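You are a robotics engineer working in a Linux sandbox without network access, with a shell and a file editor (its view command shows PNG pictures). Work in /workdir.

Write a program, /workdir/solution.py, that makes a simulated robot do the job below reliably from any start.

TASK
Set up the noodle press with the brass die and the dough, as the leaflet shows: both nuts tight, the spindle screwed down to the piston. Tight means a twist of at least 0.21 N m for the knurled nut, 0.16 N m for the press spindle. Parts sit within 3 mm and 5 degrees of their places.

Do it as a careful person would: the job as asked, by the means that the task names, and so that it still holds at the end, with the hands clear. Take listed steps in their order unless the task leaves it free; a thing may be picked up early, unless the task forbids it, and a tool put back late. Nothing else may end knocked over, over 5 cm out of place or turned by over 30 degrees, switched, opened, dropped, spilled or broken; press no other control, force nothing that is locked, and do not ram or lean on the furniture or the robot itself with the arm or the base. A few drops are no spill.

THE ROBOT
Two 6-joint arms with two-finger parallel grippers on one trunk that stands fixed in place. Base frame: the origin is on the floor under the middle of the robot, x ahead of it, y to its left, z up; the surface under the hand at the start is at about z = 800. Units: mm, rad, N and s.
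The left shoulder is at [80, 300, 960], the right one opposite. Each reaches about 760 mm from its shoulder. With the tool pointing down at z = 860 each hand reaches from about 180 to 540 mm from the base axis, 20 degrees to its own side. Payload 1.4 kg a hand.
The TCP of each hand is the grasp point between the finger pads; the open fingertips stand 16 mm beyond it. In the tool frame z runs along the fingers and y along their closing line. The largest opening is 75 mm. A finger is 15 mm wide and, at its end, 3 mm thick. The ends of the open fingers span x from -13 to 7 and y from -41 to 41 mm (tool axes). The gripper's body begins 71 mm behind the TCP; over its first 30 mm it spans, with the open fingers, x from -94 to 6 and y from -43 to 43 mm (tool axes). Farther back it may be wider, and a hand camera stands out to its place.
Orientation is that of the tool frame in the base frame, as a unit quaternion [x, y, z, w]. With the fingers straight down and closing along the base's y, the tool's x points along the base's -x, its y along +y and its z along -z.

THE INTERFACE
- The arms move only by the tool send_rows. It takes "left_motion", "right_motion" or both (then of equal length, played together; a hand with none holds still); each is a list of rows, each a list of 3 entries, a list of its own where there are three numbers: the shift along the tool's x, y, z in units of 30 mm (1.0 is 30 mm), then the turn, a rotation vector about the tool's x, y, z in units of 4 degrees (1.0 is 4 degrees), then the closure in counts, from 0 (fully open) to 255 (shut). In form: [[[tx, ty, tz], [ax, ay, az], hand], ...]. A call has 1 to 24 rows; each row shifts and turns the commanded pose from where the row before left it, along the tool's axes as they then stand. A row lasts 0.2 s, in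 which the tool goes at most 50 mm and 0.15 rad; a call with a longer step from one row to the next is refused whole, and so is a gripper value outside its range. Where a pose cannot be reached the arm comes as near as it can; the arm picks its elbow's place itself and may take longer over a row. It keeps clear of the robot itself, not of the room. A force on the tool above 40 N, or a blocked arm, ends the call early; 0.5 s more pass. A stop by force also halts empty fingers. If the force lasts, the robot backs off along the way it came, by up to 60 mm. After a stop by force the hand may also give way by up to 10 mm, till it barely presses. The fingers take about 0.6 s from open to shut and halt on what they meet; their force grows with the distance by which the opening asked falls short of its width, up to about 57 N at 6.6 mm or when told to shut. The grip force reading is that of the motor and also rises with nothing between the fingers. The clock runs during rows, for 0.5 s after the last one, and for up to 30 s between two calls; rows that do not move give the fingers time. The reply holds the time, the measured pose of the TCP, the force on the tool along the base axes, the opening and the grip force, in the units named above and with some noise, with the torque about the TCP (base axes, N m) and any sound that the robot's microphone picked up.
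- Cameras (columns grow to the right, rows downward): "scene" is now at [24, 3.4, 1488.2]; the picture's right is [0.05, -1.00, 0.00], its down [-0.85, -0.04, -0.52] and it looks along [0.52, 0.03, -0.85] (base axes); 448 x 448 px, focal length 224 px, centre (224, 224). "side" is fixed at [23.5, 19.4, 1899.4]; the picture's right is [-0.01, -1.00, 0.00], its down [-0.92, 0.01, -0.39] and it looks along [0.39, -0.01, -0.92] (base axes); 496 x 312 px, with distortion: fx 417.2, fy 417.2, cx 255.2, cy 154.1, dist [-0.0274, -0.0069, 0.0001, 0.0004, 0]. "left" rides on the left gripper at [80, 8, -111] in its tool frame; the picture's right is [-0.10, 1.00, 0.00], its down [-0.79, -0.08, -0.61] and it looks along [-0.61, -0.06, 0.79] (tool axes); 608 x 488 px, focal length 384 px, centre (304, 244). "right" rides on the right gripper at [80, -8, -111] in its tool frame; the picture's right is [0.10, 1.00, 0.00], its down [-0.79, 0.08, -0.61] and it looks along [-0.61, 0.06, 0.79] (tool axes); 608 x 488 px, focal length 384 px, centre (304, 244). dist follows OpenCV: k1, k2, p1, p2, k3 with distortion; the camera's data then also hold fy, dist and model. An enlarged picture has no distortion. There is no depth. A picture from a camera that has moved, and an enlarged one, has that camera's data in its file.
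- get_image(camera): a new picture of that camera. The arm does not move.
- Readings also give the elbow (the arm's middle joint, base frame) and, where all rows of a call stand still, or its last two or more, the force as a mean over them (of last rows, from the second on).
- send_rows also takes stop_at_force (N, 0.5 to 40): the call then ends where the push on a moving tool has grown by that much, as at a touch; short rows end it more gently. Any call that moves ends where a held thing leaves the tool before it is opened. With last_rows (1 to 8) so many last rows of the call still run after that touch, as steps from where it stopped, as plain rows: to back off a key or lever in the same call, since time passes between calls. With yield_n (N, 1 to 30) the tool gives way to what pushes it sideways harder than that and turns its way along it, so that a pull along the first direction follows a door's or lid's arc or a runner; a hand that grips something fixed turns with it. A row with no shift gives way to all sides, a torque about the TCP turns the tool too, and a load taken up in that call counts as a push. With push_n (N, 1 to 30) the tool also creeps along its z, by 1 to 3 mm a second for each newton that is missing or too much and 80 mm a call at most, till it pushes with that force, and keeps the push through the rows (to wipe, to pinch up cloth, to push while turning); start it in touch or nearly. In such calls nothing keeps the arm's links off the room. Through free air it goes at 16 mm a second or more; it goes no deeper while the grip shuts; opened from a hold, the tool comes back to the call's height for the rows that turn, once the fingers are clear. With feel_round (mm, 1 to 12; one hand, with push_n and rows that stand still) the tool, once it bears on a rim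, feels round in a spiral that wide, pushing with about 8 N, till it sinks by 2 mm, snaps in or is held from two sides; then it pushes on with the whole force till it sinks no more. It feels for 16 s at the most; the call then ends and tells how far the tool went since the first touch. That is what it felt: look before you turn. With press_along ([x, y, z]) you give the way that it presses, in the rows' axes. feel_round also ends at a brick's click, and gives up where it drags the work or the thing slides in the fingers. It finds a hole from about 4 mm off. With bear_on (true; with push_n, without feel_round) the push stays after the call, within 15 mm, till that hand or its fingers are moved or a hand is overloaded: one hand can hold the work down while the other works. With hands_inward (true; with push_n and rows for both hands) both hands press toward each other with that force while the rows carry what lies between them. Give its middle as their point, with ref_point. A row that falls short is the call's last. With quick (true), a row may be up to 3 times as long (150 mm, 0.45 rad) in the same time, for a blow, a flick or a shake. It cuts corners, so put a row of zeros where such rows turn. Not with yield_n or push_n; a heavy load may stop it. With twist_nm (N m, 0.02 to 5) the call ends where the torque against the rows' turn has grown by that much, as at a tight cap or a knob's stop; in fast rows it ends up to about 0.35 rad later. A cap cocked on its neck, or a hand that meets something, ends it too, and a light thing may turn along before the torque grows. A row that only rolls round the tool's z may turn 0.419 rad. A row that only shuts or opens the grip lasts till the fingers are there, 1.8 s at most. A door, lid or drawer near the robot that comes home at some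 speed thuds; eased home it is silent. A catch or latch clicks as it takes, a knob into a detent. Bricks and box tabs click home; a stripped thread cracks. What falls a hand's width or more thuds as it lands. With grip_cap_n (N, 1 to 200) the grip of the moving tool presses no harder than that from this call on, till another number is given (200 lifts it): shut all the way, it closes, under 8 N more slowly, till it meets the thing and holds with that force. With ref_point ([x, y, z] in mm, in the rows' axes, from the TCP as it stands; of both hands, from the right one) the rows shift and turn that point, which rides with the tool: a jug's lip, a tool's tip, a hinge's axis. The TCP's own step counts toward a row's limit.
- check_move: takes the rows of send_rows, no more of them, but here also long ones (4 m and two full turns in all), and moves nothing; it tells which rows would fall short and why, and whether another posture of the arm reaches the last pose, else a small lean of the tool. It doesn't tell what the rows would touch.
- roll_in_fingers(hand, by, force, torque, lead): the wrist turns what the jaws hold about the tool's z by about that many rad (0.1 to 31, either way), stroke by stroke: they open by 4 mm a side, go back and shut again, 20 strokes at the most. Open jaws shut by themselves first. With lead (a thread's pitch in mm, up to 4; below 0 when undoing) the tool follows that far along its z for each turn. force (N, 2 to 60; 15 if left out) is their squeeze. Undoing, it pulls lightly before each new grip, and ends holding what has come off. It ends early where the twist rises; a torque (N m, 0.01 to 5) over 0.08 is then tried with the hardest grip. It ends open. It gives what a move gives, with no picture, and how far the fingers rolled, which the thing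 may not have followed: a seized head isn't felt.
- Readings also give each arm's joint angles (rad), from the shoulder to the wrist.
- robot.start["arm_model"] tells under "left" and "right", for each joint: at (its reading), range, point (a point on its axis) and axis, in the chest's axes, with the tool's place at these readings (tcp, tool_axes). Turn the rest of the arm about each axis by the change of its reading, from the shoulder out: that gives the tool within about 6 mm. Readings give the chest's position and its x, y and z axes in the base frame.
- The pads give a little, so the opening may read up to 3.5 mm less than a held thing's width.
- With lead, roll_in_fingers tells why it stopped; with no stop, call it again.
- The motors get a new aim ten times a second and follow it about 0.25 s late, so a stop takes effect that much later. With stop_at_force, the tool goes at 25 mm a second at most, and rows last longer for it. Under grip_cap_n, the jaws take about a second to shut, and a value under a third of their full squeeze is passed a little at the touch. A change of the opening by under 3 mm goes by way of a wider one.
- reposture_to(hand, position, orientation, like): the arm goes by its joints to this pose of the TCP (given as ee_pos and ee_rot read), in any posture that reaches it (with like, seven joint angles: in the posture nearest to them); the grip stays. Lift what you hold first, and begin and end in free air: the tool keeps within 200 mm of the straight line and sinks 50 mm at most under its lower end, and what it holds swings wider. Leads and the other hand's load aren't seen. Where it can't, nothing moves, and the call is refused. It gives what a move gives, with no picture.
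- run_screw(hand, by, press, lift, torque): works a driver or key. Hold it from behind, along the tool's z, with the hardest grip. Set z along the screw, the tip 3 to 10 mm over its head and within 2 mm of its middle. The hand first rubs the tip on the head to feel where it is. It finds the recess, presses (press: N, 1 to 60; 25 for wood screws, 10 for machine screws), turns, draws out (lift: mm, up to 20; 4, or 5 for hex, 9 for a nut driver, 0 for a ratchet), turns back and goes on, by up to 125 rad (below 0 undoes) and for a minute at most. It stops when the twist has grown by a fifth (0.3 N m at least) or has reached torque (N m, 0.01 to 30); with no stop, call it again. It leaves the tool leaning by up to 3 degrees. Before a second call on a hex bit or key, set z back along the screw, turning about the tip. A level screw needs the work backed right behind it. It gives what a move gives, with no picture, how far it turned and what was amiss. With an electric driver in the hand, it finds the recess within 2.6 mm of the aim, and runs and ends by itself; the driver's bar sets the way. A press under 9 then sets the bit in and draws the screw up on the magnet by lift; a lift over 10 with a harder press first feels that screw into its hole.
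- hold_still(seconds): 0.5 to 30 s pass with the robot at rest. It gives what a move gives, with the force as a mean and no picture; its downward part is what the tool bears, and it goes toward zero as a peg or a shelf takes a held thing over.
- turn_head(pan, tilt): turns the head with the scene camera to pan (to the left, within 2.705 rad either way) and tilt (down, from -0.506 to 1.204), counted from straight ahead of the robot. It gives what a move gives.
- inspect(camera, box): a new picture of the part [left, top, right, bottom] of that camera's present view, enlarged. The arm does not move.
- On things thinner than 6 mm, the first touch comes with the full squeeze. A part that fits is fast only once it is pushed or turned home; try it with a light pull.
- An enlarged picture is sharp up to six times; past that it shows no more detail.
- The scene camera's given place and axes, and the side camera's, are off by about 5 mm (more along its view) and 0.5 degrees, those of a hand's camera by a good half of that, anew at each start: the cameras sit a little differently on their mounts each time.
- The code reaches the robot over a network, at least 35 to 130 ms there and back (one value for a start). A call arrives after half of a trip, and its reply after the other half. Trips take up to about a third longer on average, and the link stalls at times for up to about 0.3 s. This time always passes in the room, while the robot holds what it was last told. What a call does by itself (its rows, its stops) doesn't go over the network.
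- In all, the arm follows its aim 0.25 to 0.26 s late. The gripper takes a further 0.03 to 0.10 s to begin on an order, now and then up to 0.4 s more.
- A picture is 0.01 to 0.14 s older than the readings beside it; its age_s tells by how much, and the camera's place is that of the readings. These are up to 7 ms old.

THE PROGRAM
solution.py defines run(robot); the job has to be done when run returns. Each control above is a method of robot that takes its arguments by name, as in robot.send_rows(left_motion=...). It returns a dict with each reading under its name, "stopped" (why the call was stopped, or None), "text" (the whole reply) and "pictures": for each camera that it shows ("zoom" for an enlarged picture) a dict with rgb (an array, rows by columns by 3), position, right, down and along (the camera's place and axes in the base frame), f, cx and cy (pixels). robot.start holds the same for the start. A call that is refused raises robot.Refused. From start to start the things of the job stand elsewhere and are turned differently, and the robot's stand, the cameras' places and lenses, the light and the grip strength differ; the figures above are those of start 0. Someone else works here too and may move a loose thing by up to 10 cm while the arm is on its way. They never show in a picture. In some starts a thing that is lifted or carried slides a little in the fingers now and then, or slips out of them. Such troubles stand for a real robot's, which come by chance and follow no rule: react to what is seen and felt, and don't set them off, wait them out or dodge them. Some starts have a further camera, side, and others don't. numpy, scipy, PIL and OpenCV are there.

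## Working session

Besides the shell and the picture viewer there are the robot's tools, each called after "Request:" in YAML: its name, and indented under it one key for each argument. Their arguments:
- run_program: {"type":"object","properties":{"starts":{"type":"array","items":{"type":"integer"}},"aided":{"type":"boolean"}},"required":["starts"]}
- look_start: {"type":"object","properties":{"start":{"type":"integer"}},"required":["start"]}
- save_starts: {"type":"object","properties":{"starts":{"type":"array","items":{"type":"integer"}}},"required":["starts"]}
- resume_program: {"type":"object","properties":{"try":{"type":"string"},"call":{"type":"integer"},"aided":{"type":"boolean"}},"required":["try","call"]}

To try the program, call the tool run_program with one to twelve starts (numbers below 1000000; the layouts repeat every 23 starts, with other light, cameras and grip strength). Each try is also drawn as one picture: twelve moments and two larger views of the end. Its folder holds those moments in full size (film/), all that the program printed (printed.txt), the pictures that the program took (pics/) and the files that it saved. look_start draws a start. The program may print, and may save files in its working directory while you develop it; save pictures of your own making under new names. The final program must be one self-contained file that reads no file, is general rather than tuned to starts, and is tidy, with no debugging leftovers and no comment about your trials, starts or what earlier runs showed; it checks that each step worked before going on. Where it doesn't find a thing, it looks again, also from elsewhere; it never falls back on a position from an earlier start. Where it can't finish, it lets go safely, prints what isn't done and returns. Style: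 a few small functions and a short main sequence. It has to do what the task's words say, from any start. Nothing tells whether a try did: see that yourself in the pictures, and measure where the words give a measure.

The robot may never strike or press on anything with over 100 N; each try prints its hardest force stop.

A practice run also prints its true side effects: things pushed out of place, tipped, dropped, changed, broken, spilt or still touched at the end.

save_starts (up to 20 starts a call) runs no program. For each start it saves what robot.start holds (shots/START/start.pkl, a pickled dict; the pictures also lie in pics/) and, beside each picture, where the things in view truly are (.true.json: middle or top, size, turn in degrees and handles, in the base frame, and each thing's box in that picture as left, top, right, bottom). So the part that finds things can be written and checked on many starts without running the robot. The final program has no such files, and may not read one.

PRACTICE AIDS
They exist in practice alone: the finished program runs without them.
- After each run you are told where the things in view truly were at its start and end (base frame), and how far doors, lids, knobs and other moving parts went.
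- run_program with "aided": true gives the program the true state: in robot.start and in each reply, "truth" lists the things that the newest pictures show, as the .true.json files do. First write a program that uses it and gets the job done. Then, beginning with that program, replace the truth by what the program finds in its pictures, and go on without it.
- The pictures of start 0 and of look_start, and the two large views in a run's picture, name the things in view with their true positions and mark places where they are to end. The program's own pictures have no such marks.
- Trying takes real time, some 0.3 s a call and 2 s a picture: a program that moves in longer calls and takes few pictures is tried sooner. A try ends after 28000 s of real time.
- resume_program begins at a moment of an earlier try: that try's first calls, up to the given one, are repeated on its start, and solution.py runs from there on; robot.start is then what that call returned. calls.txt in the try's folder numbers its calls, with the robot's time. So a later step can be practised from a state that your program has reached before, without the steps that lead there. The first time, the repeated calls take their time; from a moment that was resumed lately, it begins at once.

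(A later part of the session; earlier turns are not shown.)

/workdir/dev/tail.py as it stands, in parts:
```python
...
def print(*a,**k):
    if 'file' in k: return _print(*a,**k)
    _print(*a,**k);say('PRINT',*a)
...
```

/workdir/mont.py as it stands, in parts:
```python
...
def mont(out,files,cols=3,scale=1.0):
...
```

Request:
run_program:
  starts: [90,91,111,112,115,116,117,118,119,120,121,122]

```text
start 90: the program ran to its end; ended at 1403 s after 947 calls; force stops 0; side effects: none; picture: runs/034_start90/film.png
truly, at the start (base frame, mm): press stand middle [381.0, -53.0, 895.0], turned -85.0 degrees; round noodle die middle [284.0, 246.0, 810.0], turned 94.0 degrees; press barrel middle [533.0, 237.0, 842.0], turned 15.0 degrees; rice dough roll middle [443.0, 368.0, 824.0], turned -100.0 degrees; press piston middle [511.0, -130.0, 817.0], turned 91.0 degrees; press yoke middle [248.0, -35.0, 809.0], turned 106.0 degrees; knurled nut middle [477.0, 130.0, 808.0], turned 143.0 degrees; knurled nut middle [287.0, -261.0, 808.0], turned 113.0 degrees; press spindle middle [515.0, -237.0, 854.0], turned -58.0 degrees; dough board middle [410.0, 260.0, 804.0], turned -86.0 degrees; spindle block middle [515.0, -237.0, 822.0], turned -73.0 degrees; flat noodle die middle [300.0, 155.0, 810.0], turned -90.0 degrees; steel bowl middle [540.0, -595.0, 830.0], turned 90.0 degrees; tea towel middle [650.0, 518.0, 803.0]; leaflet middle [726.0, 85.0, 933.0], turned -81.0 degrees
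truly, at the end (base frame, mm): press stand middle [382.0, -53.0, 895.0], turned -85.0 degrees; round noodle die middle [382.0, -53.0, 889.0], turned 57.0 degrees; press barrel middle [382.0, -53.0, 931.0], turned -20.0 degrees; rice dough roll middle [384.0, -54.0, 913.0], turned -152.0 degrees; press piston middle [382.0, -53.0, 954.0], turned 107.0 degrees; press yoke middle [382.0, -53.0, 984.0], turned 95.0 degrees; knurled nut middle [375.0, 15.0, 991.0], turned 65.0 degrees; knurled nut middle [388.0, -121.0, 991.0], turned -10.0 degrees; press spindle middle [382.0, -53.0, 1015.0], turned -34.0 degrees; flat noodle die middle [300.0, 155.0, 810.0], turned -90.0 degrees; dough board middle [410.0, 260.0, 804.0], turned -86.0 degrees; spindle block middle [511.0, -238.0, 822.0], turned -73.0 degrees
truly, parts that move: shiny gas stove cartridge lid turns from 0 (shut) to 105 (open) degrees: -0 at the start, -0 to -0 on the way, -0 at the end
trouble: the die slipped out
the nut is tight: the twist read 0.53 N m
the second nut is tight: the twist read 0.50 N m
the spindle is tight: the twist read 0.69 N m

start 91: the program ran to its end; ended at 1358 s after 895 calls; force stops 0; side effects: none; picture: runs/034_start91/film.png
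truly, at the start (base frame, mm): press stand middle [339.0, -49.0, 895.0], turned -12.0 degrees; round noodle die middle [274.0, 286.0, 810.0], turned 98.0 degrees; press barrel middle [533.0, -100.0, 842.0], turned -84.0 degrees; rice dough roll middle [367.0, 329.0, 824.0], turned 89.0 degrees; press piston middle [429.0, 92.0, 817.0], turned -50.0 degrees; press yoke middle [329.0, -334.0, 809.0], turned -97.0 degrees; knurled nut middle [311.0, -173.0, 808.0], turned 55.0 degrees; knurled nut middle [618.0, -263.0, 808.0], turned -9.0 degrees; press spindle middle [501.0, -318.0, 854.0], turned -45.0 degrees; dough board middle [410.0, 210.0, 804.0], turned -86.0 degrees; spindle block middle [501.0, -318.0, 822.0], turned -60.0 degrees; flat noodle die middle [300.0, 105.0, 810.0], turned -90.0 degrees; tea towel middle [650.0, 468.0, 803.0]; steel bowl middle [540.0, -645.0, 830.0], turned 90.0 degrees; leaflet middle [718.0, 26.0, 933.0], turned -86.0 degrees
truly, at the end (base frame, mm): press stand middle [339.0, -49.0, 895.0], turned -12.0 degrees; round noodle die middle [339.0, -49.0, 889.0], turned 76.0 degrees; press barrel middle [338.0, -48.0, 931.0], turned -66.0 degrees; rice dough roll middle [337.0, -47.0, 913.0], turned 36.0 degrees; press piston middle [339.0, -48.0, 954.0], turned -44.0 degrees; press yoke middle [339.0, -49.0, 984.0], turned -12.0 degrees; knurled nut middle [273.0, -35.0, 991.0], turned -6.0 degrees; knurled nut middle [406.0, -63.0, 991.0], turned -11.0 degrees; press spindle middle [339.0, -49.0, 1015.0], turned -27.0 degrees; flat noodle die middle [300.0, 105.0, 810.0], turned -90.0 degrees; dough board middle [410.0, 210.0, 804.0], turned -86.0 degrees; spindle block middle [502.0, -318.0, 822.0], turned -60.0 degrees
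truly, parts that move: shiny gas stove cartridge lid turns from 0 (shut) to 105 (open) degrees: -0 at the start, -0 to -0 on the way, -0 at the end
the nut is tight: the twist read 0.53 N m
the second nut is tight: the twist read 0.55 N m
the spindle is tight: the twist read 0.60 N m

start 111: the program ran to its end; ended at 1282 s after 863 calls; force stops 0; side effects: none; picture: runs/034_start111/film.png
truly, at the start (base frame, mm): press stand middle [370.0, -28.0, 895.0], turned -91.0 degrees; round noodle die middle [250.0, 284.0, 810.0], turned -156.0 degrees; press barrel middle [503.0, 192.0, 842.0], turned -6.0 degrees; rice dough roll middle [547.0, 38.0, 824.0], turned -77.0 degrees; press piston middle [409.0, 159.0, 817.0], turned 154.0 degrees; press yoke middle [254.0, 5.0, 809.0], turned -85.0 degrees; knurled nut middle [378.0, -304.0, 808.0], turned 30.0 degrees; knurled nut middle [515.0, -108.0, 808.0], turned 79.0 degrees; press spindle middle [371.0, -200.0, 854.0], turned -76.0 degrees; dough board middle [410.0, 260.0, 804.0], turned -86.0 degrees; spindle block middle [371.0, -200.0, 822.0], turned -91.0 degrees; flat noodle die middle [300.0, 155.0, 810.0], turned -90.0 degrees; steel bowl middle [540.0, -595.0, 830.0], turned 90.0 degrees; tea towel middle [650.0, 518.0, 803.0]; leaflet middle [724.0, 67.0, 933.0], turned -95.0 degrees
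truly, at the end (base frame, mm): press stand middle [370.0, -28.0, 895.0], turned -91.0 degrees; round noodle die middle [370.0, -28.0, 889.0], turned -168.0 degrees; press barrel middle [371.0, -28.0, 931.0], turned -47.0 degrees; rice dough roll middle [372.0, -27.0, 913.0], turned -95.0 degrees; press piston middle [372.0, -27.0, 954.0], turned 123.0 degrees; press yoke middle [371.0, -28.0, 984.0], turned -91.0 degrees; knurled nut middle [369.0, -96.0, 991.0], turned 11.0 degrees; knurled nut middle [371.0, 40.0, 991.0], turned 37.0 degrees; press spindle middle [371.0, -28.0, 1015.0], turned -28.0 degrees; flat noodle die middle [300.0, 155.0, 810.0], turned -90.0 degrees; dough board middle [410.0, 260.0, 804.0], turned -86.0 degrees; spindle block middle [370.0, -202.0, 822.0], turned -91.0 degrees
trouble: the right hand finds no free way
the nut is tight: the twist read 0.51 N m
the second nut is tight: the twist read 0.52 N m
the spindle is tight: the twist read 0.51 N m

start 112: the program ran to its end; ended at 1555 s after 1111 calls; force stops 0; side effects: none; picture: runs/034_start112/film.png
truly, at the start (base frame, mm): press stand middle [506.0, 33.0, 895.0], turned 4.0 degrees; round noodle die middle [360.0, 340.0, 810.0], turned -32.0 degrees; press barrel middle [455.0, -127.0, 842.0], turned 96.0 degrees; rice dough roll middle [367.0, 15.0, 824.0], turned 102.0 degrees; press piston middle [506.0, 206.0, 817.0], turned -126.0 degrees; press yoke middle [402.0, -203.0, 809.0], turned -179.0 degrees; knurled nut middle [486.0, -269.0, 808.0], turned 87.0 degrees; knurled nut middle [426.0, -274.0, 808.0], turned -6.0 degrees; press spindle middle [583.0, -188.0, 854.0], turned -73.0 degrees; flat noodle die middle [400.0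, 205.0, 810.0], turned -90.0 degrees; dough board middle [510.0, 310.0, 804.0], turned -86.0 degrees; spindle block middle [583.0, -188.0, 822.0], turned -88.0 degrees; steel bowl middle [640.0, -545.0, 830.0], turned 90.0 degrees; leaflet middle [787.0, 177.0, 933.0], turned -89.0 degrees; round chopping block middle [520.0, -710.0, 825.0], turned 90.0 degrees; tea towel middle [750.0, 568.0, 803.0]
truly, at the end (base frame, mm): press stand middle [506.0, 33.0, 895.0], turned 3.0 degrees; round noodle die middle [506.0, 33.0, 889.0], turned -79.0 degrees; press barrel middle [505.0, 33.0, 931.0], turned 109.0 degrees; rice dough roll middle [504.0, 32.0, 913.0], turned 125.0 degrees; press piston middle [506.0, 33.0, 954.0], turned -142.0 degrees; press yoke middle [507.0, 32.0, 984.0], turned -177.0 degrees; knurled nut middle [574.0, 37.0, 991.0], turned 94.0 degrees; knurled nut middle [438.0, 29.0, 991.0], turned -13.0 degrees; press spindle middle [507.0, 32.0, 1015.0], turned -36.0 degrees; flat noodle die middle [400.0, 205.0, 810.0], turned -90.0 degrees; dough board middle [510.0, 310.0, 804.0], turned -86.0 degrees; spindle block middle [579.0, -189.0, 822.0], turned -88.0 degrees
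the nut is tight: the twist read 0.53 N m
the second nut is tight: the twist read 0.53 N m
the spindle is tight: the twist read 0.77 N m

start 115: the program ran to its end; ended at 1652 s after 1149 calls; force stops 0; side effects: none; picture: runs/034_start115/film.png
truly, at the start (base frame, mm): press stand middle [435.0, 19.0, 895.0], turned 149.0 degrees; round noodle die middle [303.0, 348.0, 810.0], turned 173.0 degrees; press barrel middle [490.0, 199.0, 842.0], turned 77.0 degrees; rice dough roll middle [548.0, 399.0, 824.0], turned -88.0 degrees; press piston middle [277.0, 82.0, 817.0], turned 92.0 degrees; press yoke middle [499.0, -337.0, 809.0], turned 4.0 degrees; knurled nut middle [575.0, -213.0, 808.0], turned 35.0 degrees; knurled nut middle [271.0, -23.0, 808.0], turned -75.0 degrees; press spindle middle [470.0, -188.0, 854.0], turned -99.0 degrees; dough board middle [410.0, 310.0, 804.0], turned -86.0 degrees; spindle block middle [470.0, -188.0, 822.0], turned -114.0 degrees; flat noodle die middle [300.0, 205.0, 810.0], turned -90.0 degrees; steel bowl middle [540.0, -545.0, 830.0], turned 90.0 degrees; leaflet middle [699.0, 147.0, 933.0], turned -90.0 degrees; tea towel middle [650.0, 568.0, 803.0]; round chopping block middle [420.0, -710.0, 825.0], turned 90.0 degrees
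truly, at the end (base frame, mm): press stand middle [436.0, 20.0, 895.0], turned 149.0 degrees; round noodle die middle [435.0, 20.0, 889.0], turned 90.0 degrees; press barrel middle [435.0, 20.0, 931.0], turned -81.0 degrees; rice dough roll middle [436.0, 18.0, 913.0], turned -161.0 degrees; press piston middle [435.0, 20.0, 954.0], turned 71.0 degrees; press yoke middle [436.0, 19.0, 984.0], turned -31.0 degrees; knurled nut middle [494.0, -16.0, 991.0], turned 1.0 degrees; knurled nut middle [377.0, 55.0, 991.0], turned -128.0 degrees; press spindle middle [436.0, 19.0, 1015.0], turned -32.0 degrees; flat noodle die middle [298.0, 207.0, 810.0], turned -91.0 degrees; spindle block middle [469.0, -189.0, 822.0], turned -114.0 degrees; dough board middle [419.0, 309.0, 804.0], turned -86.0 degrees
truly, parts that move: shiny gas stove cartridge lid turns from 0 (shut) to 105 (open) degrees: -0 at the start, -0 to -0 on the way, -0 at the end
trouble: the die slipped out
trouble: the barrel slipped out
trouble: the barrel slipped out
trouble: the barrel lies awkwardly
the nut is tight: the twist read 0.54 N m
the second nut is tight: the twist read 0.58 N m
the spindle is tight: the twist read 0.47 N m

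start 116: the program ran to its end; ended at 1482 s after 1011 calls; force stops 0; side effects: none; picture: runs/034_start116/film.png
truly, at the start (base frame, mm): press stand middle [441.0, 107.0, 895.0], turned 178.0 degrees; round noodle die middle [268.0, 357.0, 810.0], turned 58.0 degrees; press barrel middle [277.0, 126.0, 842.0], turned -105.0 degrees; rice dough roll middle [216.0, 202.0, 824.0], turned 166.0 degrees; press piston middle [501.0, -14.0, 817.0], turned 120.0 degrees; press yoke middle [306.0, -69.0, 809.0], turned -99.0 degrees; knurled nut middle [467.0, -279.0, 808.0], turned -129.0 degrees; knurled nut middle [331.0, -203.0, 808.0], turned -170.0 degrees; press spindle middle [467.0, -129.0, 854.0], turned -74.0 degrees; dough board middle [410.0, 310.0, 804.0], turned -86.0 degrees; flat noodle die middle [300.0, 205.0, 810.0], turned -90.0 degrees; spindle block middle [467.0, -129.0, 822.0], turned -89.0 degrees; leaflet middle [662.0, 205.0, 933.0], turned -87.0 degrees; steel bowl middle [540.0, -545.0, 830.0], turned 90.0 degrees; tea towel middle [650.0, 568.0, 803.0]; round chopping block middle [420.0, -710.0, 825.0], turned 90.0 degrees
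truly, at the end (base frame, mm): press stand middle [441.0, 107.0, 895.0], turned 178.0 degrees; round noodle die middle [441.0, 107.0, 889.0], turned 16.0 degrees; press barrel middle [441.0, 107.0, 931.0], turned -130.0 degrees; rice dough roll middle [443.0, 107.0, 913.0], turned 80.0 degrees; press piston middle [441.0, 108.0, 954.0], turned 118.0 degrees; press yoke middle [441.0, 107.0, 984.0], turned -3.0 degrees; knurled nut middle [373.0, 110.0, 991.0], turned -120.0 degrees; knurled nut middle [509.0, 105.0, 991.0], turned -141.0 degrees; press spindle middle [441.0, 107.0, 1015.0], turned -23.0 degrees; flat noodle die middle [300.0, 205.0, 810.0], turned -90.0 degrees; dough board middle [410.0, 310.0, 804.0], turned -86.0 degrees; spindle block middle [465.0, -130.0, 822.0], turned -89.0 degrees; leaflet middle [662.0, 205.0, 933.0], turned -87.0 degrees
trouble: the die slipped out
trouble: the barrel is not where it was
the nut is tight: the twist read 0.49 N m
the second nut is tight: the twist read 0.48 N m
the spindle is tight: the twist read 0.69 N m

start 117: the program ran to its end; ended at 1530 s after 988 calls; force stops 0; side effects: none; picture: runs/034_start117/film.png
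truly, at the start (base frame, mm): press stand middle [447.0, -24.0, 895.0], turned -110.0 degrees; round noodle die middle [316.0, 290.0, 810.0], turned -86.0 degrees; press barrel middle [300.0, 125.0, 842.0], turned 11.0 degrees; rice dough roll middle [511.0, 278.0, 824.0], turned 124.0 degrees; press piston middle [509.0, 196.0, 817.0], turned 141.0 degrees; press yoke middle [265.0, -19.0, 809.0], turned -85.0 degrees; knurled nut middle [291.0, -157.0, 808.0], turned -92.0 degrees; knurled nut middle [436.0, -303.0, 808.0], turned -118.0 degrees; press spindle middle [470.0, -205.0, 854.0], turned -87.0 degrees; dough board middle [410.0, 310.0, 804.0], turned -86.0 degrees; spindle block middle [469.0, -205.0, 822.0], turned -102.0 degrees; flat noodle die middle [300.0, 205.0, 810.0], turned -90.0 degrees; steel bowl middle [540.0, -545.0, 830.0], turned 90.0 degrees; leaflet middle [696.0, 112.0, 933.0], turned -85.0 degrees; tea towel middle [650.0, 568.0, 803.0]; round chopping block middle [420.0, -710.0, 825.0], turned 90.0 degrees
truly, at the end (base frame, mm): press stand middle [447.0, -24.0, 895.0], turned -110.0 degrees; round noodle die middle [448.0, -24.0, 889.0], turned 174.0 degrees; press barrel middle [447.0, -24.0, 931.0], turned 31.0 degrees; rice dough roll middle [446.0, -23.0, 913.0], turned 85.0 degrees; press piston middle [447.0, -24.0, 954.0], turned 112.0 degrees; press yoke middle [447.0, -24.0, 984.0], turned -110.0 degrees; knurled nut middle [471.0, 40.0, 991.0], turned -110.0 degrees; knurled nut middle [424.0, -88.0, 991.0], turned -136.0 degrees; press spindle middle [447.0, -24.0, 1015.0], turned -29.0 degrees; flat noodle die middle [300.0, 205.0, 810.0], turned -90.0 degrees; dough board middle [410.0, 310.0, 804.0],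 turned -86.0 degrees; spindle block middle [468.0, -205.0, 822.0], turned -102.0 degrees
trouble: the yoke is not seated
the nut is tight: the twist read 0.51 N m
the second nut is tight: the twist read 0.55 N m
the spindle is tight: the twist read 0.68 N m

start 118: the program ran to its end; ended at 1612 s after 1089 calls; force stops 0; side effects: none; picture: runs/034_start118/film.png
truly, at the start (base frame, mm): press stand middle [412.0, -61.0, 895.0], turned -85.0 degrees; round noodle die middle [285.0, 38.0, 810.0], turned -71.0 degrees; press barrel middle [544.0, 72.0, 842.0], turned -7.0 degrees; rice dough roll middle [255.0, 353.0, 824.0], turned 157.0 degrees; press piston middle [459.0, 123.0, 817.0], turned -76.0 degrees; press yoke middle [331.0, -407.0, 809.0], turned -99.0 degrees; knurled nut middle [235.0, -103.0, 808.0], turned 135.0 degrees; knurled nut middle [548.0, -59.0, 808.0], turned 63.0 degrees; press spindle middle [480.0, -289.0, 854.0], turned -57.0 degrees; dough board middle [410.0, 260.0, 804.0], turned -86.0 degrees; spindle block middle [480.0, -289.0, 822.0], turned -72.0 degrees; flat noodle die middle [300.0, 155.0, 810.0], turned -90.0 degrees; steel bowl middle [540.0, -595.0, 830.0], turned 90.0 degrees; tea towel middle [650.0, 518.0, 803.0]; leaflet middle [716.0, 103.0, 933.0], turned -82.0 degrees
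truly, at the end (base frame, mm): press stand middle [412.0, -61.0, 895.0], turned -85.0 degrees; round noodle die middle [412.0, -61.0, 889.0], turned -87.0 degrees; press barrel middle [412.0, -61.0, 931.0], turned 128.0 degrees; rice dough roll middle [412.0, -62.0, 913.0], turned -179.0 degrees; press piston middle [412.0, -62.0, 954.0], turned -92.0 degrees; press yoke middle [411.0, -62.0, 984.0], turned -86.0 degrees; knurled nut middle [417.0, -129.0, 991.0], turned -27.0 degrees; knurled nut middle [406.0, 7.0, 991.0], turned 6.0 degrees; press spindle middle [411.0, -62.0, 1015.0], turned -31.0 degrees; flat noodle die middle [300.0, 155.0, 810.0], turned -90.0 degrees; dough board middle [410.0, 260.0, 804.0], turned -86.0 degrees; spindle block middle [478.0, -289.0, 822.0], turned -72.0 degrees
truly, parts that move: shiny gas stove cartridge lid turns from 0 (shut) to 105 (open) degrees: -0 at the start, -0 to -0 on the way, -0 at the end
trouble: the barrel slipped out
trouble: the piston is not where it was
the nut is tight: the twist read 0.62 N m
trouble: the second nut is not where it was
trouble: the second nut is not where it was
trouble: the second nut is not where it was
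the second nut is tight: the twist read 0.53 N m
the spindle is tight: the twist read 0.75 N m

start 119: the program ran to its end; ended at 1338 s after 864 calls; force stops 0; side effects: none; picture: runs/034_start119/film.png
truly, at the start (base frame, mm): press stand middle [437.0, -30.0, 895.0], turned -105.0 degrees; round noodle die middle [353.0, 343.0, 810.0], turned -136.0 degrees; press barrel middle [584.0, 105.0, 842.0], turned 63.0 degrees; rice dough roll middle [461.0, 224.0, 832.0], turned -88.0 degrees; press piston middle [520.0, 356.0, 817.0], turned -31.0 degrees; press yoke middle [346.0, -308.0, 809.0], turned 81.0 degrees; knurled nut middle [390.0, -186.0, 808.0], turned 68.0 degrees; knurled nut middle [288.0, 83.0, 808.0], turned -48.0 degrees; press spindle middle [630.0, -157.0, 854.0], turned -84.0 degrees; flat noodle die middle [350.0, 205.0, 810.0], turned -90.0 degrees; dough board middle [445.0, 197.0, 804.0], turned -75.0 degrees; spindle block middle [630.0, -157.0, 822.0], turned -99.0 degrees; steel bowl middle [590.0, -545.0, 830.0], turned 90.0 degrees; leaflet middle [761.0, 136.0, 933.0], turned -83.0 degrees; tea towel middle [700.0, 568.0, 803.0]; round chopping block middle [470.0, -710.0, 825.0], turned 90.0 degrees
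truly, at the end (base frame, mm): press stand middle [437.0, -30.0, 895.0], turned -106.0 degrees; round noodle die middle [437.0, -30.0, 889.0], turned 129.0 degrees; press barrel middle [436.0, -29.0, 931.0], turned 29.0 degrees; rice dough roll middle [436.0, -29.0, 913.0], turned -123.0 degrees; press piston middle [436.0, -29.0, 954.0], turned -84.0 degrees; press yoke middle [437.0, -29.0, 984.0], turned 75.0 degrees; knurled nut middle [419.0, -95.0, 991.0], turned 23.0 degrees; knurled nut middle [455.0, 36.0, 991.0], turned -49.0 degrees; press spindle middle [437.0, -29.0, 1015.0], turned -35.0 degrees; flat noodle die middle [350.0, 205.0, 810.0], turned -90.0 degrees; dough board middle [445.0, 197.0, 804.0], turned -75.0 degrees
truly, parts that move: shiny gas stove cartridge lid turns from 0 (shut) to 105 (open) degrees: -0 at the start, -0 to -0 on the way, -0 at the end
the nut is tight: the twist read 0.55 N m
the second nut is tight: the twist read 0.60 N m
the spindle is tight: the twist read 0.89 N m

start 120: the program ran to its end; ended at 1540 s after 1057 calls; force stops 0; side effects: none; picture: runs/034_start120/film.png
truly, at the start (base frame, mm): press stand middle [506.0, 7.0, 895.0], turned 176.0 degrees; round noodle die middle [317.0, 431.0, 810.0], turned 70.0 degrees; press barrel middle [494.0, 245.0, 842.0], turned 99.0 degrees; rice dough roll middle [539.0, 343.0, 824.0], turned -87.0 degrees; press piston middle [277.0, 163.0, 817.0], turned -54.0 degrees; press yoke middle [342.0, -250.0, 809.0], turned -38.0 degrees; knurled nut middle [398.0, -105.0, 808.0], turned -111.0 degrees; knurled nut middle [335.0, -97.0, 808.0], turned -175.0 degrees; press spindle middle [541.0, -156.0, 854.0], turned -80.0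 degrees; flat noodle die middle [350.0, 255.0, 810.0], turned -90.0 degrees; dough board middle [460.0, 360.0, 804.0], turned -86.0 degrees; spindle block middle [541.0, -156.0, 822.0], turned -95.0 degrees; steel bowl middle [590.0, -495.0, 830.0], turned 90.0 degrees; leaflet middle [726.0, 195.0, 933.0], turned -92.0 degrees; round chopping block middle [470.0, -660.0, 825.0], turned 90.0 degrees; chilli powder jar middle [650.0, -665.0, 835.0], turned 110.0 degrees
truly, at the end (base frame, mm): press stand middle [506.0, 7.0, 895.0], turned 176.0 degrees; round noodle die middle [506.0, 7.0, 889.0], turned -10.0 degrees; press barrel middle [505.0, 8.0, 931.0], turned 75.0 degrees; press piston middle [506.0, 8.0, 954.0], turned -88.0 degrees; press yoke middle [506.0, 7.0, 984.0], turned -4.0 degrees; knurled nut middle [574.0, 3.0, 991.0], turned -155.0 degrees; knurled nut middle [438.0, 12.0, 991.0], turned 164.0 degrees; press spindle middle [506.0, 7.0, 1015.0], turned -32.0 degrees; flat noodle die middle [350.0, 255.0, 810.0], turned -90.0 degrees; dough board middle [460.0, 360.0, 804.0], turned -86.0 degrees; spindle block middle [542.0, -156.0, 822.0], turned -95.0 degrees
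the nut is tight: the twist read 0.55 N m
the second nut is tight: the twist read 0.58 N m
the spindle is tight: the twist read 0.46 N m

start 121: the program ran to its end; ended at 1335 s after 912 calls; force stops 0; side effects: none; picture: runs/034_start121/film.png
truly, at the start (base frame, mm): press stand middle [441.0, -59.0, 895.0], turned -78.0 degrees; round noodle die middle [526.0, 123.0, 810.0], turned 171.0 degrees; press barrel middle [422.0, 98.0, 842.0], turned 66.0 degrees; rice dough roll middle [267.0, -40.0, 824.0], turned -89.0 degrees; press piston middle [493.0, 213.0, 817.0], turned -173.0 degrees; press yoke middle [328.0, -378.0, 809.0], turned 118.0 degrees; knurled nut middle [368.0, -198.0, 808.0], turned -15.0 degrees; knurled nut middle [533.0, -206.0, 808.0], turned -62.0 degrees; press spindle middle [566.0, -290.0, 854.0], turned -82.0 degrees; dough board middle [410.0, 210.0, 804.0], turned -86.0 degrees; spindle block middle [566.0, -290.0, 822.0], turned -97.0 degrees; flat noodle die middle [300.0, 105.0, 810.0], turned -90.0 degrees; tea towel middle [650.0, 468.0, 803.0]; steel bowl middle [540.0, -645.0, 830.0], turned 90.0 degrees; leaflet middle [699.0, 43.0, 933.0], turned -96.0 degrees
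truly, at the end (base frame, mm): press stand middle [441.0, -59.0, 895.0], turned -78.0 degrees; round noodle die middle [441.0, -59.0, 889.0], turned 134.0 degrees; press barrel middle [441.0, -60.0, 931.0], turned 49.0 degrees; rice dough roll middle [441.0, -59.0, 913.0], turned -67.0 degrees; press piston middle [440.0, -60.0, 954.0], turned 150.0 degrees; press yoke middle [440.0, -59.0, 984.0], turned 102.0 degrees; knurled nut middle [427.0, 7.0, 991.0], turned -44.0 degrees; knurled nut middle [455.0, -125.0, 991.0], turned -67.0 degrees; press spindle middle [440.0, -59.0, 1015.0], turned -38.0 degrees; flat noodle die middle [300.0, 105.0, 810.0], turned -90.0 degrees; dough board middle [410.0, 210.0, 804.0], turned -86.0 degrees; spindle block middle [566.0, -290.0, 822.0], turned -97.0 degrees
truly, parts that move: shiny gas stove cartridge lid turns from 0 (shut) to 105 (open) degrees: -0 at the start, -0 to -0 on the way, -0 at the end
the nut is tight: the twist read 0.65 N m
the second nut is tight: the twist read 0.61 N m
the spindle is tight: the twist read 0.83 N m

start 122: the program ran to its end; ended at 1725 s after 1160 calls; force stops 0; side effects: none; picture: runs/034_start122/film.png
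truly, at the start (base frame, mm): press stand middle [527.0, -120.0, 895.0], turned 20.0 degrees; round noodle die middle [440.0, 293.0, 810.0], turned 18.0 degrees; press barrel middle [426.0, 208.0, 842.0], turned -100.0 degrees; rice dough roll middle [639.0, 80.0, 824.0], turned -105.0 degrees; press piston middle [505.0, 60.0, 817.0], turned 152.0 degrees; press yoke middle [501.0, -339.0, 809.0], turned 97.0 degrees; knurled nut middle [369.0, -109.0, 808.0], turned 8.0 degrees; knurled nut middle [377.0, -412.0, 808.0], turned -133.0 degrees; press spindle middle [649.0, -366.0, 854.0], turned -103.0 degrees; dough board middle [510.0, 160.0, 804.0], turned -86.0 degrees; flat noodle die middle [400.0, 55.0, 810.0], turned -90.0 degrees; round chopping block middle [520.0, -860.0, 825.0], turned 90.0 degrees; steel bowl middle [640.0, -695.0, 830.0], turned 90.0 degrees; tea towel middle [750.0, 418.0, 803.0]; spindle block middle [649.0, -366.0, 822.0], turned -118.0 degrees
truly, at the end (base frame, mm): press stand middle [527.0, -120.0, 895.0], turned 20.0 degrees; round noodle die middle [526.0, -120.0, 889.0], turned -5.0 degrees; press barrel middle [526.0, -120.0, 931.0], turned -179.0 degrees; rice dough roll middle [528.0, -119.0, 913.0], turned -130.0 degrees; press piston middle [526.0, -119.0, 954.0], turned 132.0 degrees; press yoke middle [526.0, -119.0, 984.0], turned -159.0 degrees; knurled nut middle [590.0, -96.0, 991.0], turned -89.0 degrees; knurled nut middle [463.0, -143.0, 991.0], turned -144.0 degrees; press spindle middle [526.0, -119.0, 1015.0], turned -48.0 degrees; dough board middle [510.0, 160.0, 804.0], turned -86.0 degrees; flat noodle die middle [400.0, 55.0, 810.0], turned -90.0 degrees
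truly, parts that move: shiny gas stove cartridge lid turns from 0 (shut) to 105 (open) degrees: -0 at the start, -0 to -0 on the way, -0 at the end
trouble: the die is not where it was
the nut is tight: the twist read 0.50 N m
the second nut is tight: the twist read 0.63 N m
the spindle is tight: the twist read 0.92 N m
```

View /workdir/runs/034_start120/film.png

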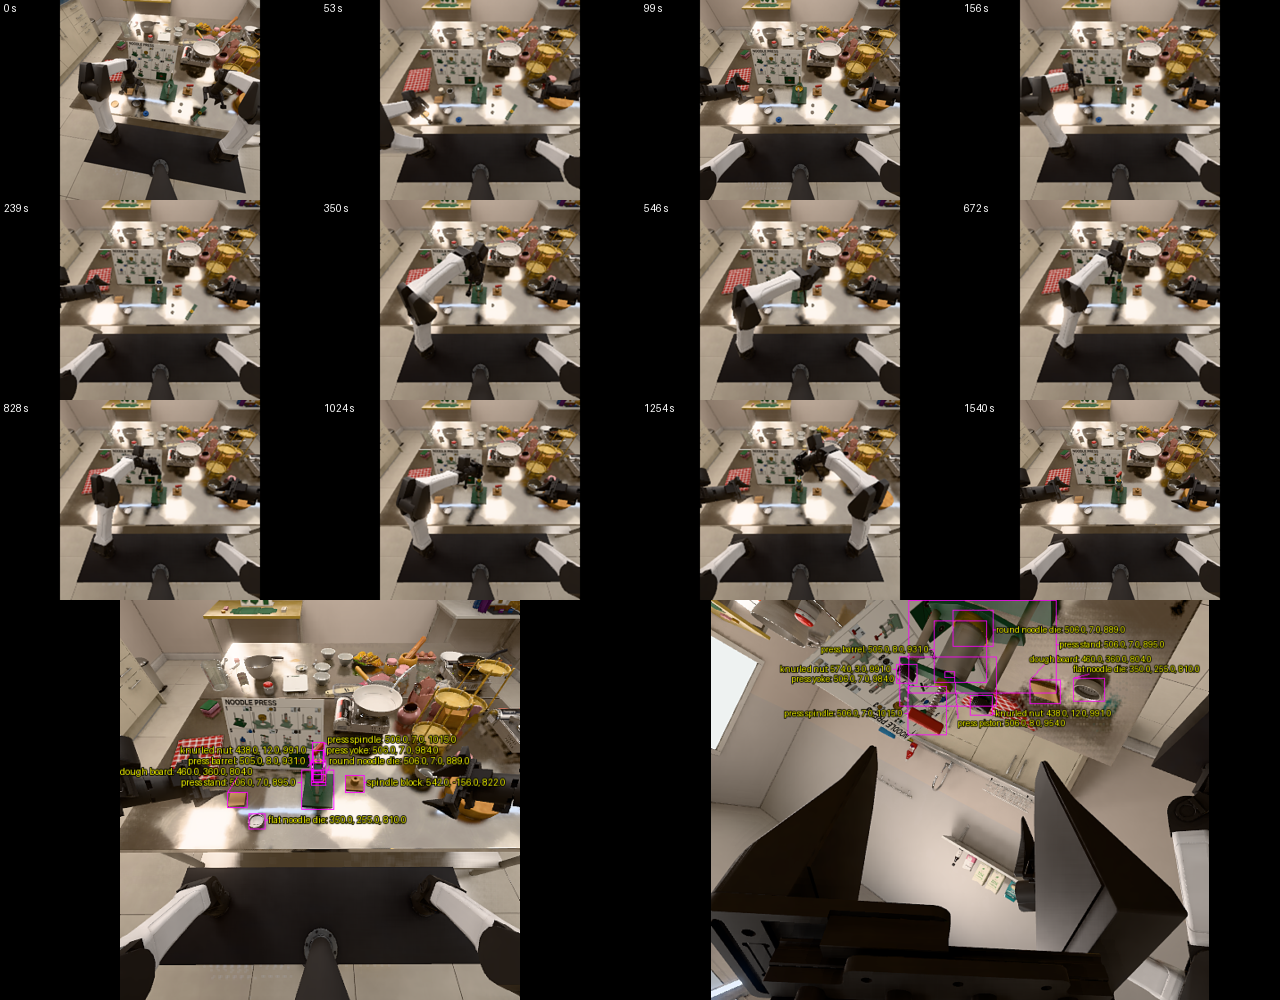

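```bash
cd /workdir && ls runs/034_start120 runs/034_start120/film; ls runs/034_start120/pics | wc -l; head -30 runs/034_start120/calls.txt; cat runs/034_start120/printed.txt; df -h /workdir | tail -1; cat src/j_screw.py
```

```text
runs/034_start120:
calls.txt
film
film.png
pics
printed.txt
solution.py

runs/034_start120/film:
00_0s.png
01_53s.png
02_99s.png
03_156s.png
04_239s.png
05_350s.png
06_546s.png
07_672s.png
08_828s.png
09_1024s.png
10_1254s.png
11_1540s.png
832
1 1.7 s turn_head
2 1.8 s get_image
3 2.6 s reposture_to
4 4.8 s send_rows
5 5.6 s reposture_to
6 7.8 s send_rows
7 11.4 s send_rows
8 12.2 s reposture_to
9 15.9 s send_rows
10 16.7 s reposture_to
11 16.8 s inspect
12 16.9 s inspect
13 17.0 s inspect
14 17.1 s inspect
15 17.2 s inspect
16 17.3 s inspect
17 17.4 s inspect
18 17.4 s inspect
19 21.5 s get_image
20 35.6 s send_rows
21 36.4 s reposture_to
22 36.5 s get_image
23 40.8 s send_rows
24 41.6 s reposture_to
25 41.7 s get_image
26 43.0 s send_rows
27 46.5 s send_rows
28 47.3 s reposture_to
29 47.4 s get_image
30 50.0 s send_rows
the nut is tight: the twist read 0.55 N m
the second nut is tight: the twist read 0.58 N m
the spindle is tight: the twist read 0.46 N m
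/dev/vda        252G  7.1G   75G   9% /


# ---------------------------------------------------------------- screwing

STROKE_TWIST = .3                       # ends a stroke, N m
PULL = 20                               # a part that has taken holds the hand when it is sent up so far
MARGIN = .27                            # the twist read must pass the tight one by this: the joints rub


def arc(tool, axis, angle, sink=0., step=7 * DEG):
    """The poses of a tool that swings about an upright axis and sinks meanwhile."""
    shares = np.linspace(0, 1, int(abs(angle) / step) + 2)[1:]
    return [frame(axis - sink * s * UP) @ turned(angle * s) @ frame(-axis) @ tool for s in shares]


def swing(arm, poses, **options):
    """Swings the hand along an arc. Returns why it stopped, if it did, and how far it turned."""
    start = arm.pose()
    stopped = arm.follow(arm.angles(poses, arm.q)[0], **options)
    return stopped, rotvec(arm.pose()[:3, :3] @ start[:3, :3].T)[2]


def note_on_thread(part, seat, level, angle):
    """Notes that a part stands on its thread at this level and heading."""
    pose, spindle = seat.pose(level), part.kind == 'spindle'
    part.put(seat.stand, pose @ turned(angle - heading(pose)), spread(.4, .8, .3 + spindle, 3 * spindle))


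def start_thread(cell, arm, part, seat):
    """Sets the held part on its thread, turns it under light pressure until a pull shows that it
    has taken, and lets go."""
    for attempt in range(4):
        hover(cell, arm, part, seat)
        centre, axis = arm.q, seat.pose(0)[:3, 3]
        arm.rise(seat.touch - 8 - seat.level(part), speed=4, free=False)
        if attempt:
            arm.wiggle(centre, 1.5 * attempt)
        swing(arm, arc(raised(arm.pose(), -5), axis, -30 * DEG, step=3 * DEG), free=False, twist_nm=STROKE_TWIST)
        level = seat.level(part)
        arm.rise(PULL, speed=4, free=False)
        risen = seat.level(part) - level
        part.loosen(spread(.7, 1.5, 1.5, .5))
        sight(cell, arm, part, seat.pose(seat.touch)[:3, 3])
        if risen < PULL / 4 and seat.level(part) < seat.touch + 5 and norm((part.pose()[:3, 3] - axis)[:2]) < 4:
            arm.resync()
            open_round(arm, part, 19)
            note_on_thread(part, seat, seat.level(part), heading(part.pose()))
            arm.held = None
            arm.rise(35, 12)
            return sight(cell, arm, part, part.middle())
        swing(arm, arc(arm.pose(), axis, 35 * DEG, -3, 4 * DEG), free=False, twist_nm=2 * STROKE_TWIST)
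        arm.rise(10, free=False)
    raise Failed(f'the {part.name} does not take on its thread')


def twist(arm, axis):
    """The torque read about an upright axis, N m."""
    return (arm.torque + np.cross(arm.pose()[:3, 3] - axis, arm.force) / 1000)[2]


def strain(arm, axis, target, span):
    """Turns on in small steps until the twist read about the axis reaches the target.
    Returns the highest twist and how far the hand turned."""
    start, peak = arm.pose(), 0.
    for pose in arc(start, axis, -span, step=1.5 * DEG):
        swing(arm, [pose], free=False)
        peak = max(peak, twist(arm, axis))
        if peak >= target:
            break
    angle = rotvec(arm.pose()[:3, :3] @ start[:3, :3].T)[2]
    arm.resync()
    return peak, angle


def tighten(cell, part, seat):
    """Turns a part down its thread, stroke by stroke, until it is measured to be tight."""
    (pitch, tight), nut = THREADS[part.kind], part.kind == 'nut'
    arm, lean, first, last = plan_strokes(cell, part)

    def azimuth():                      # the spindle's handle is gripped squarely, lengthwise or across
        return first if nut else first + 10 * DEG - (first + 10 * DEG - heading(part.pose())) % (np.pi / 2)

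    def tool(angle):
        return frame(seat.pose(seat.level(part))[:3, 3]) @ grasp(part, angle, lean)

    note_on_thread(part, seat, seat.level(part), heading(part.pose()))
    cell.use(arm)
    open_round(arm, part, 19)
    approach(cell, arm, part, inv(part.pose()) @ tool(azimuth()))
    lefts, stopped, firm = [], None, 0
    window = int(4 * np.pi / (first - last))            # strokes in two turns
    for stroke in range(4 * window + 10):
        start, axis, left = azimuth(), seat.pose(0)[:3, 3], seat.level(part) - seat.rest
        down, peak = left < .5 + pitch / 2, 0.
        lefts.append(left)
        if not down and stroke >= window and lefts[-window - 1] - left < pitch / 2:
            break
        arm.grip(0, part.grip[2])
        if arm.opening < 10:
            raise Failed(f'the grip on the {part.name} missed')
        if stopped or firm or (down and stroke > 3 and lefts[-4] - left < pitch / 10):
            peak, angle = strain(arm, axis, tight + MARGIN, (40 if nut else 12) * DEG)
            stopped, firm = None, (firm + 1) * (down and peak > tight + .6 * MARGIN)
        else:
            poses = arc(tool(start), axis, last - start, pitch * (start - last) / (2 * np.pi),
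                        (3.5 if left < .2 + pitch / 3 else 7) * DEG)
            stopped, angle = swing(arm, poses, free=False, twist_nm=STROKE_TWIST - .05 * (down and not nut))
            stopped = stopped or (down and twist(arm, axis) > tight + .6 * MARGIN)
        open_round(arm, part, 19)
        if peak >= tight + MARGIN or firm == 2:         # the stand may give way before the full margin
            if not down:
                break
            print(f'the {part.name} is tight: the twist read {peak:.2f} N m')
            return arm.rise(35, 12)
        note_on_thread(part, seat, seat.level(part) + pitch * angle / (2 * np.pi), heading(part.pose()) + angle)
        for lift in (3, 9):                             # the fingertips may have sunk to the yoke
            now = start + (np.arctan2(*arm.pose()[1::-1, 2]) - start + np.pi) % (2 * np.pi) - np.pi
            if not swing(arm, arc(raised(tool(now), lift), axis, azimuth() - now, lift))[0]:
                break
        sight(cell, arm, part, part.middle())
        lower(arm, tool(azimuth()), 3)
    raise Failed(f'the {part.name} does not go down tight')
```

```bash
cd /workdir && awk '$2>165 && $2<290' runs/034_start120/calls.txt | awk '{printf "%s:%s:%s ",$1,$2,substr($4,1,4)}'; echo; ls runs/034_start120/pics | grep png | sed -n 60,125p | tr '\n' ' '; cat mont.py
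```

```text
141:165.6:send 142:167.4:send 143:167.5:get_ 144:171.7:send 145:172.4:repo 146:173.8:send 147:173.9:get_ 148:174.2:insp 149:176.5:send 150:177.3:repo 151:177.4:get_ 152:177.8:insp 153:179.8:send 154:179.9:get_ 155:180.3:insp 156:182.5:send 157:182.6:get_ 158:183.0:insp 159:185.1:send 160:186.1:send 161:187.7:send 162:191.3:send 163:192.1:repo 164:192.2:insp 165:192.3:insp 166:192.4:insp 167:192.5:insp 168:192.5:insp 169:192.6:insp 170:192.7:insp 171:192.8:insp 172:193.1:get_ 173:194.0:get_ 174:197.1:send 175:197.9:repo 176:198.1:get_ 177:199.5:send 178:202.7:send 179:203.5:repo 180:203.6:get_ 181:205.9:send 182:206.7:repo 183:206.8:get_ 184:208.9:send 185:209.0:get_ 186:211.0:send 187:212.2:send 188:212.3:get_ 189:214.1:send 190:215.2:send 191:217.0:send 192:217.1:get_ 193:221.6:send 194:222.4:repo 195:222.5:get_ 196:223.0:insp 197:225.4:send 198:226.3:repo 199:226.3:get_ 200:226.8:insp 201:228.9:send 202:229.0:get_ 203:229.6:insp 204:231.2:send 205:232.3:send 206:233.9:send 207:237.3:send 208:238.1:repo 209:238.2:insp 210:238.9:insp 211:239.4:insp 212:240.9:insp 213:241.0:insp 214:241.1:insp 215:241.2:insp 216:241.3:insp 217:241.4:insp 218:241.5:insp 219:241.5:insp 220:241.8:get_ 221:242.7:get_ 222:244.6:send 223:249.3:send 224:250.1:repo 225:250.9:repo 226:251.0:get_ 227:253.4:send 228:254.2:repo 229:254.3:get_ 230:256.4:send 231:256.5:get_ 232:258.6:send 233:259.9:send 234:261.1:send 235:262.2:send 236:262.3:get_ 237:263.6:send 238:264.6:send 239:266.4:send 240:267.2:repo 241:267.3:get_ 242:271.9:send 243:272.8:repo 244:273.6:repo 245:275.3:send 246:276.2:repo 247:277.6:send 248:277.6:get_ 249:278.4:insp 250:280.8:send 251:281.6:repo 252:283.0:send 253:283.8:repo 254:283.9:get_ 255:284.6:insp 256:287.2:send 257:288.0:repo 
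1034_zoom.png 1035_zoom.png 103_left.png 1040_right.png 1041_zoom.png 1042_zoom.png 1047_right.png 1048_zoom.png 1049_zoom.png 1054_right.png 1055_zoom.png 1056_zoom.png 105_left.png 1062_right.png 1063_zoom.png 1064_zoom.png 1069_right.png 1070_zoom.png 1071_zoom.png 1077_right.png 1078_zoom.png 1079_zoom.png 108_left.png 1093_right.png 1094_zoom.png 1095_zoom.png 1101_right.png 1102_zoom.png 1103_zoom.png 112_left.png 116_left.png 117_zoom.png 120_left.png 121_zoom.png 124_left.png 125_zoom.png 127_left.png 128_zoom.png 135_zoom.png 136_zoom.png 137_zoom.png 138_zoom.png 139_zoom.png 140_zoom.png 141_zoom.png 142_zoom.png 143_zoom.png 144_zoom.png 145_zoom.png 146_scene.png 147_right.png 151_left.png 155_left.png 159_left.png 164_left.png 168_left.png 169_zoom.png 173_left.png 174_zoom.png 176_left.png 177_zoom.png 179_left.png 180_zoom.png 187_zoom.png 188_zoom.png 189_zoom.png import sys
from PIL import Image, ImageDraw
def mont(out,files,cols=3,scale=1.0):
    ims=[Image.open(f).convert('RGB') for f in files]
    ims=[i.resize((int(i.width*scale),int(i.height*scale)),Image.LANCZOS) for i in ims]
    w=max(i.width for i in ims);h=max(i.height for i in ims)
    rows=(len(ims)+cols-1)//cols
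    M=Image.new('RGB',(w*cols,h*rows))
    d=ImageDraw.Draw(M)
    for k,i in enumerate(ims):
        M.paste(i,(k%cols*w,k//cols*h)); d.text((k%cols*w+3,k//cols*h+3),'/'.join(files[k].split('/')[-3::2]),fill=(255,255,0))
    M.save(out)
if __name__=='__main__':
    mont(sys.argv[1],sys.argv[4:],int(sys.argv[2]),float(sys.argv[3]))
```

```bash
cd /workdir && python3 - <<'E'
import glob,os
from mont import mont
fs=sorted(glob.glob('runs/034_start120/pics/*.png'),key=lambda f:int(os.path.basename(f).split('_')[0]))
sel=[f for f in fs if 150<=int(os.path.basename(f).split('_')[0])<=235 and ('left' in f)]
print(sel)
mont('v/a.png',sel[:16],4,.6)
E
```

```text
['runs/034_start120/pics/151_left.png', 'runs/034_start120/pics/155_left.png', 'runs/034_start120/pics/159_left.png', 'runs/034_start120/pics/164_left.png', 'runs/034_start120/pics/168_left.png', 'runs/034_start120/pics/173_left.png', 'runs/034_start120/pics/176_left.png', 'runs/034_start120/pics/179_left.png', 'runs/034_start120/pics/196_left.png']
```

View /workdir/v/a.png

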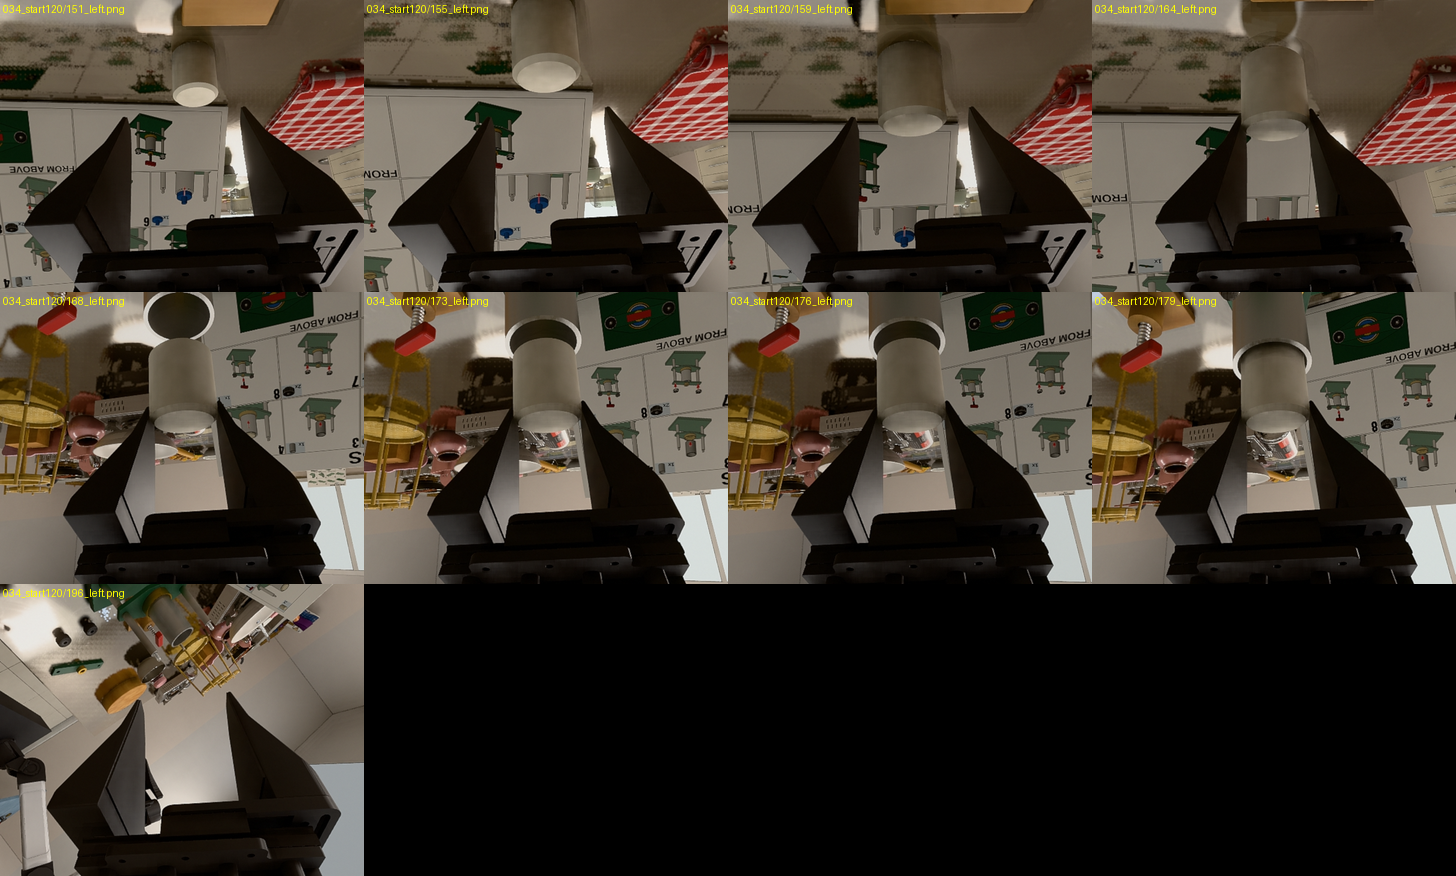

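```bash
cd /workdir && python3 - <<'E'
import glob,os,json
from mont import mont
out=[]
for s in [90,91,111,112,115,116,117,118,119,120,121,122]:
    fs=sorted(glob.glob(f'runs/034_start{s}/pics/*.png'),key=lambda f:int(os.path.basename(f).split('_')[0]))
    out.append(fs[-1])
print(out)
mont('v/a.png',out,4,.6)
E
cat runs/034_start118/pics/1*5_zoom.json | head -40; sed -n 1,5p runs/034_start118/calls.txt; grep -v "s [a-z_]*$" runs/034_start*/calls.txt | head -40
```

```text
['runs/034_start90/pics/993_zoom.png', 'runs/034_start91/pics/940_zoom.png', 'runs/034_start111/pics/898_zoom.png', 'runs/034_start112/pics/1156_zoom.png', 'runs/034_start115/pics/1191_zoom.png', 'runs/034_start116/pics/1053_zoom.png', 'runs/034_start117/pics/1031_zoom.png', 'runs/034_start118/pics/1134_zoom.png', 'runs/034_start119/pics/909_zoom.png', 'runs/034_start120/pics/1103_zoom.png', 'runs/034_start121/pics/960_zoom.png', 'runs/034_start122/pics/1209_zoom.png']
{"position": [253.5, 373.0, 1066.7], "right": [0.9103, 0.2543, 0.3267], "down": [-0.3529, 0.0638, 0.9335], "along": [0.2165, -0.965, 0.1478], "f": 1822.7, "cx": 194.8, "cy": 733.2, "age_s": 0.038}{"position": [253.4, 372.6, 1066.4], "right": [0.9107, 0.2549, 0.3251], "down": [-0.3517, 0.0653, 0.9339], "along": [0.2168, -0.9647, 0.1491], "f": 1767.4, "cx": 202.7, "cy": 743.8, "age_s": 0.04}{"position": [25.7, 0.0, 1489.9], "right": [0.0, -1.0, 0.0], "down": [-0.8412, 0.0, -0.5408], "along": [0.5408, 0.0, -0.8412], "f": 1166.4, "cx": 679.6, "cy": 367.5, "age_s": 0.045}{"position": [25.7, 0.0, 1489.9], "right": [0.0, -1.0, 0.0], "down": [-0.8412, 0.0, -0.5408], "along": [0.5408, 0.0, -0.8412], "f": 1330.9, "cx": 112.0, "cy": 218.3, "age_s": 0.039}1 1.7 s turn_head
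2 1.8 s get_image
3 2.6 s reposture_to
4 4.8 s send_rows
5 5.7 s reposture_to
```

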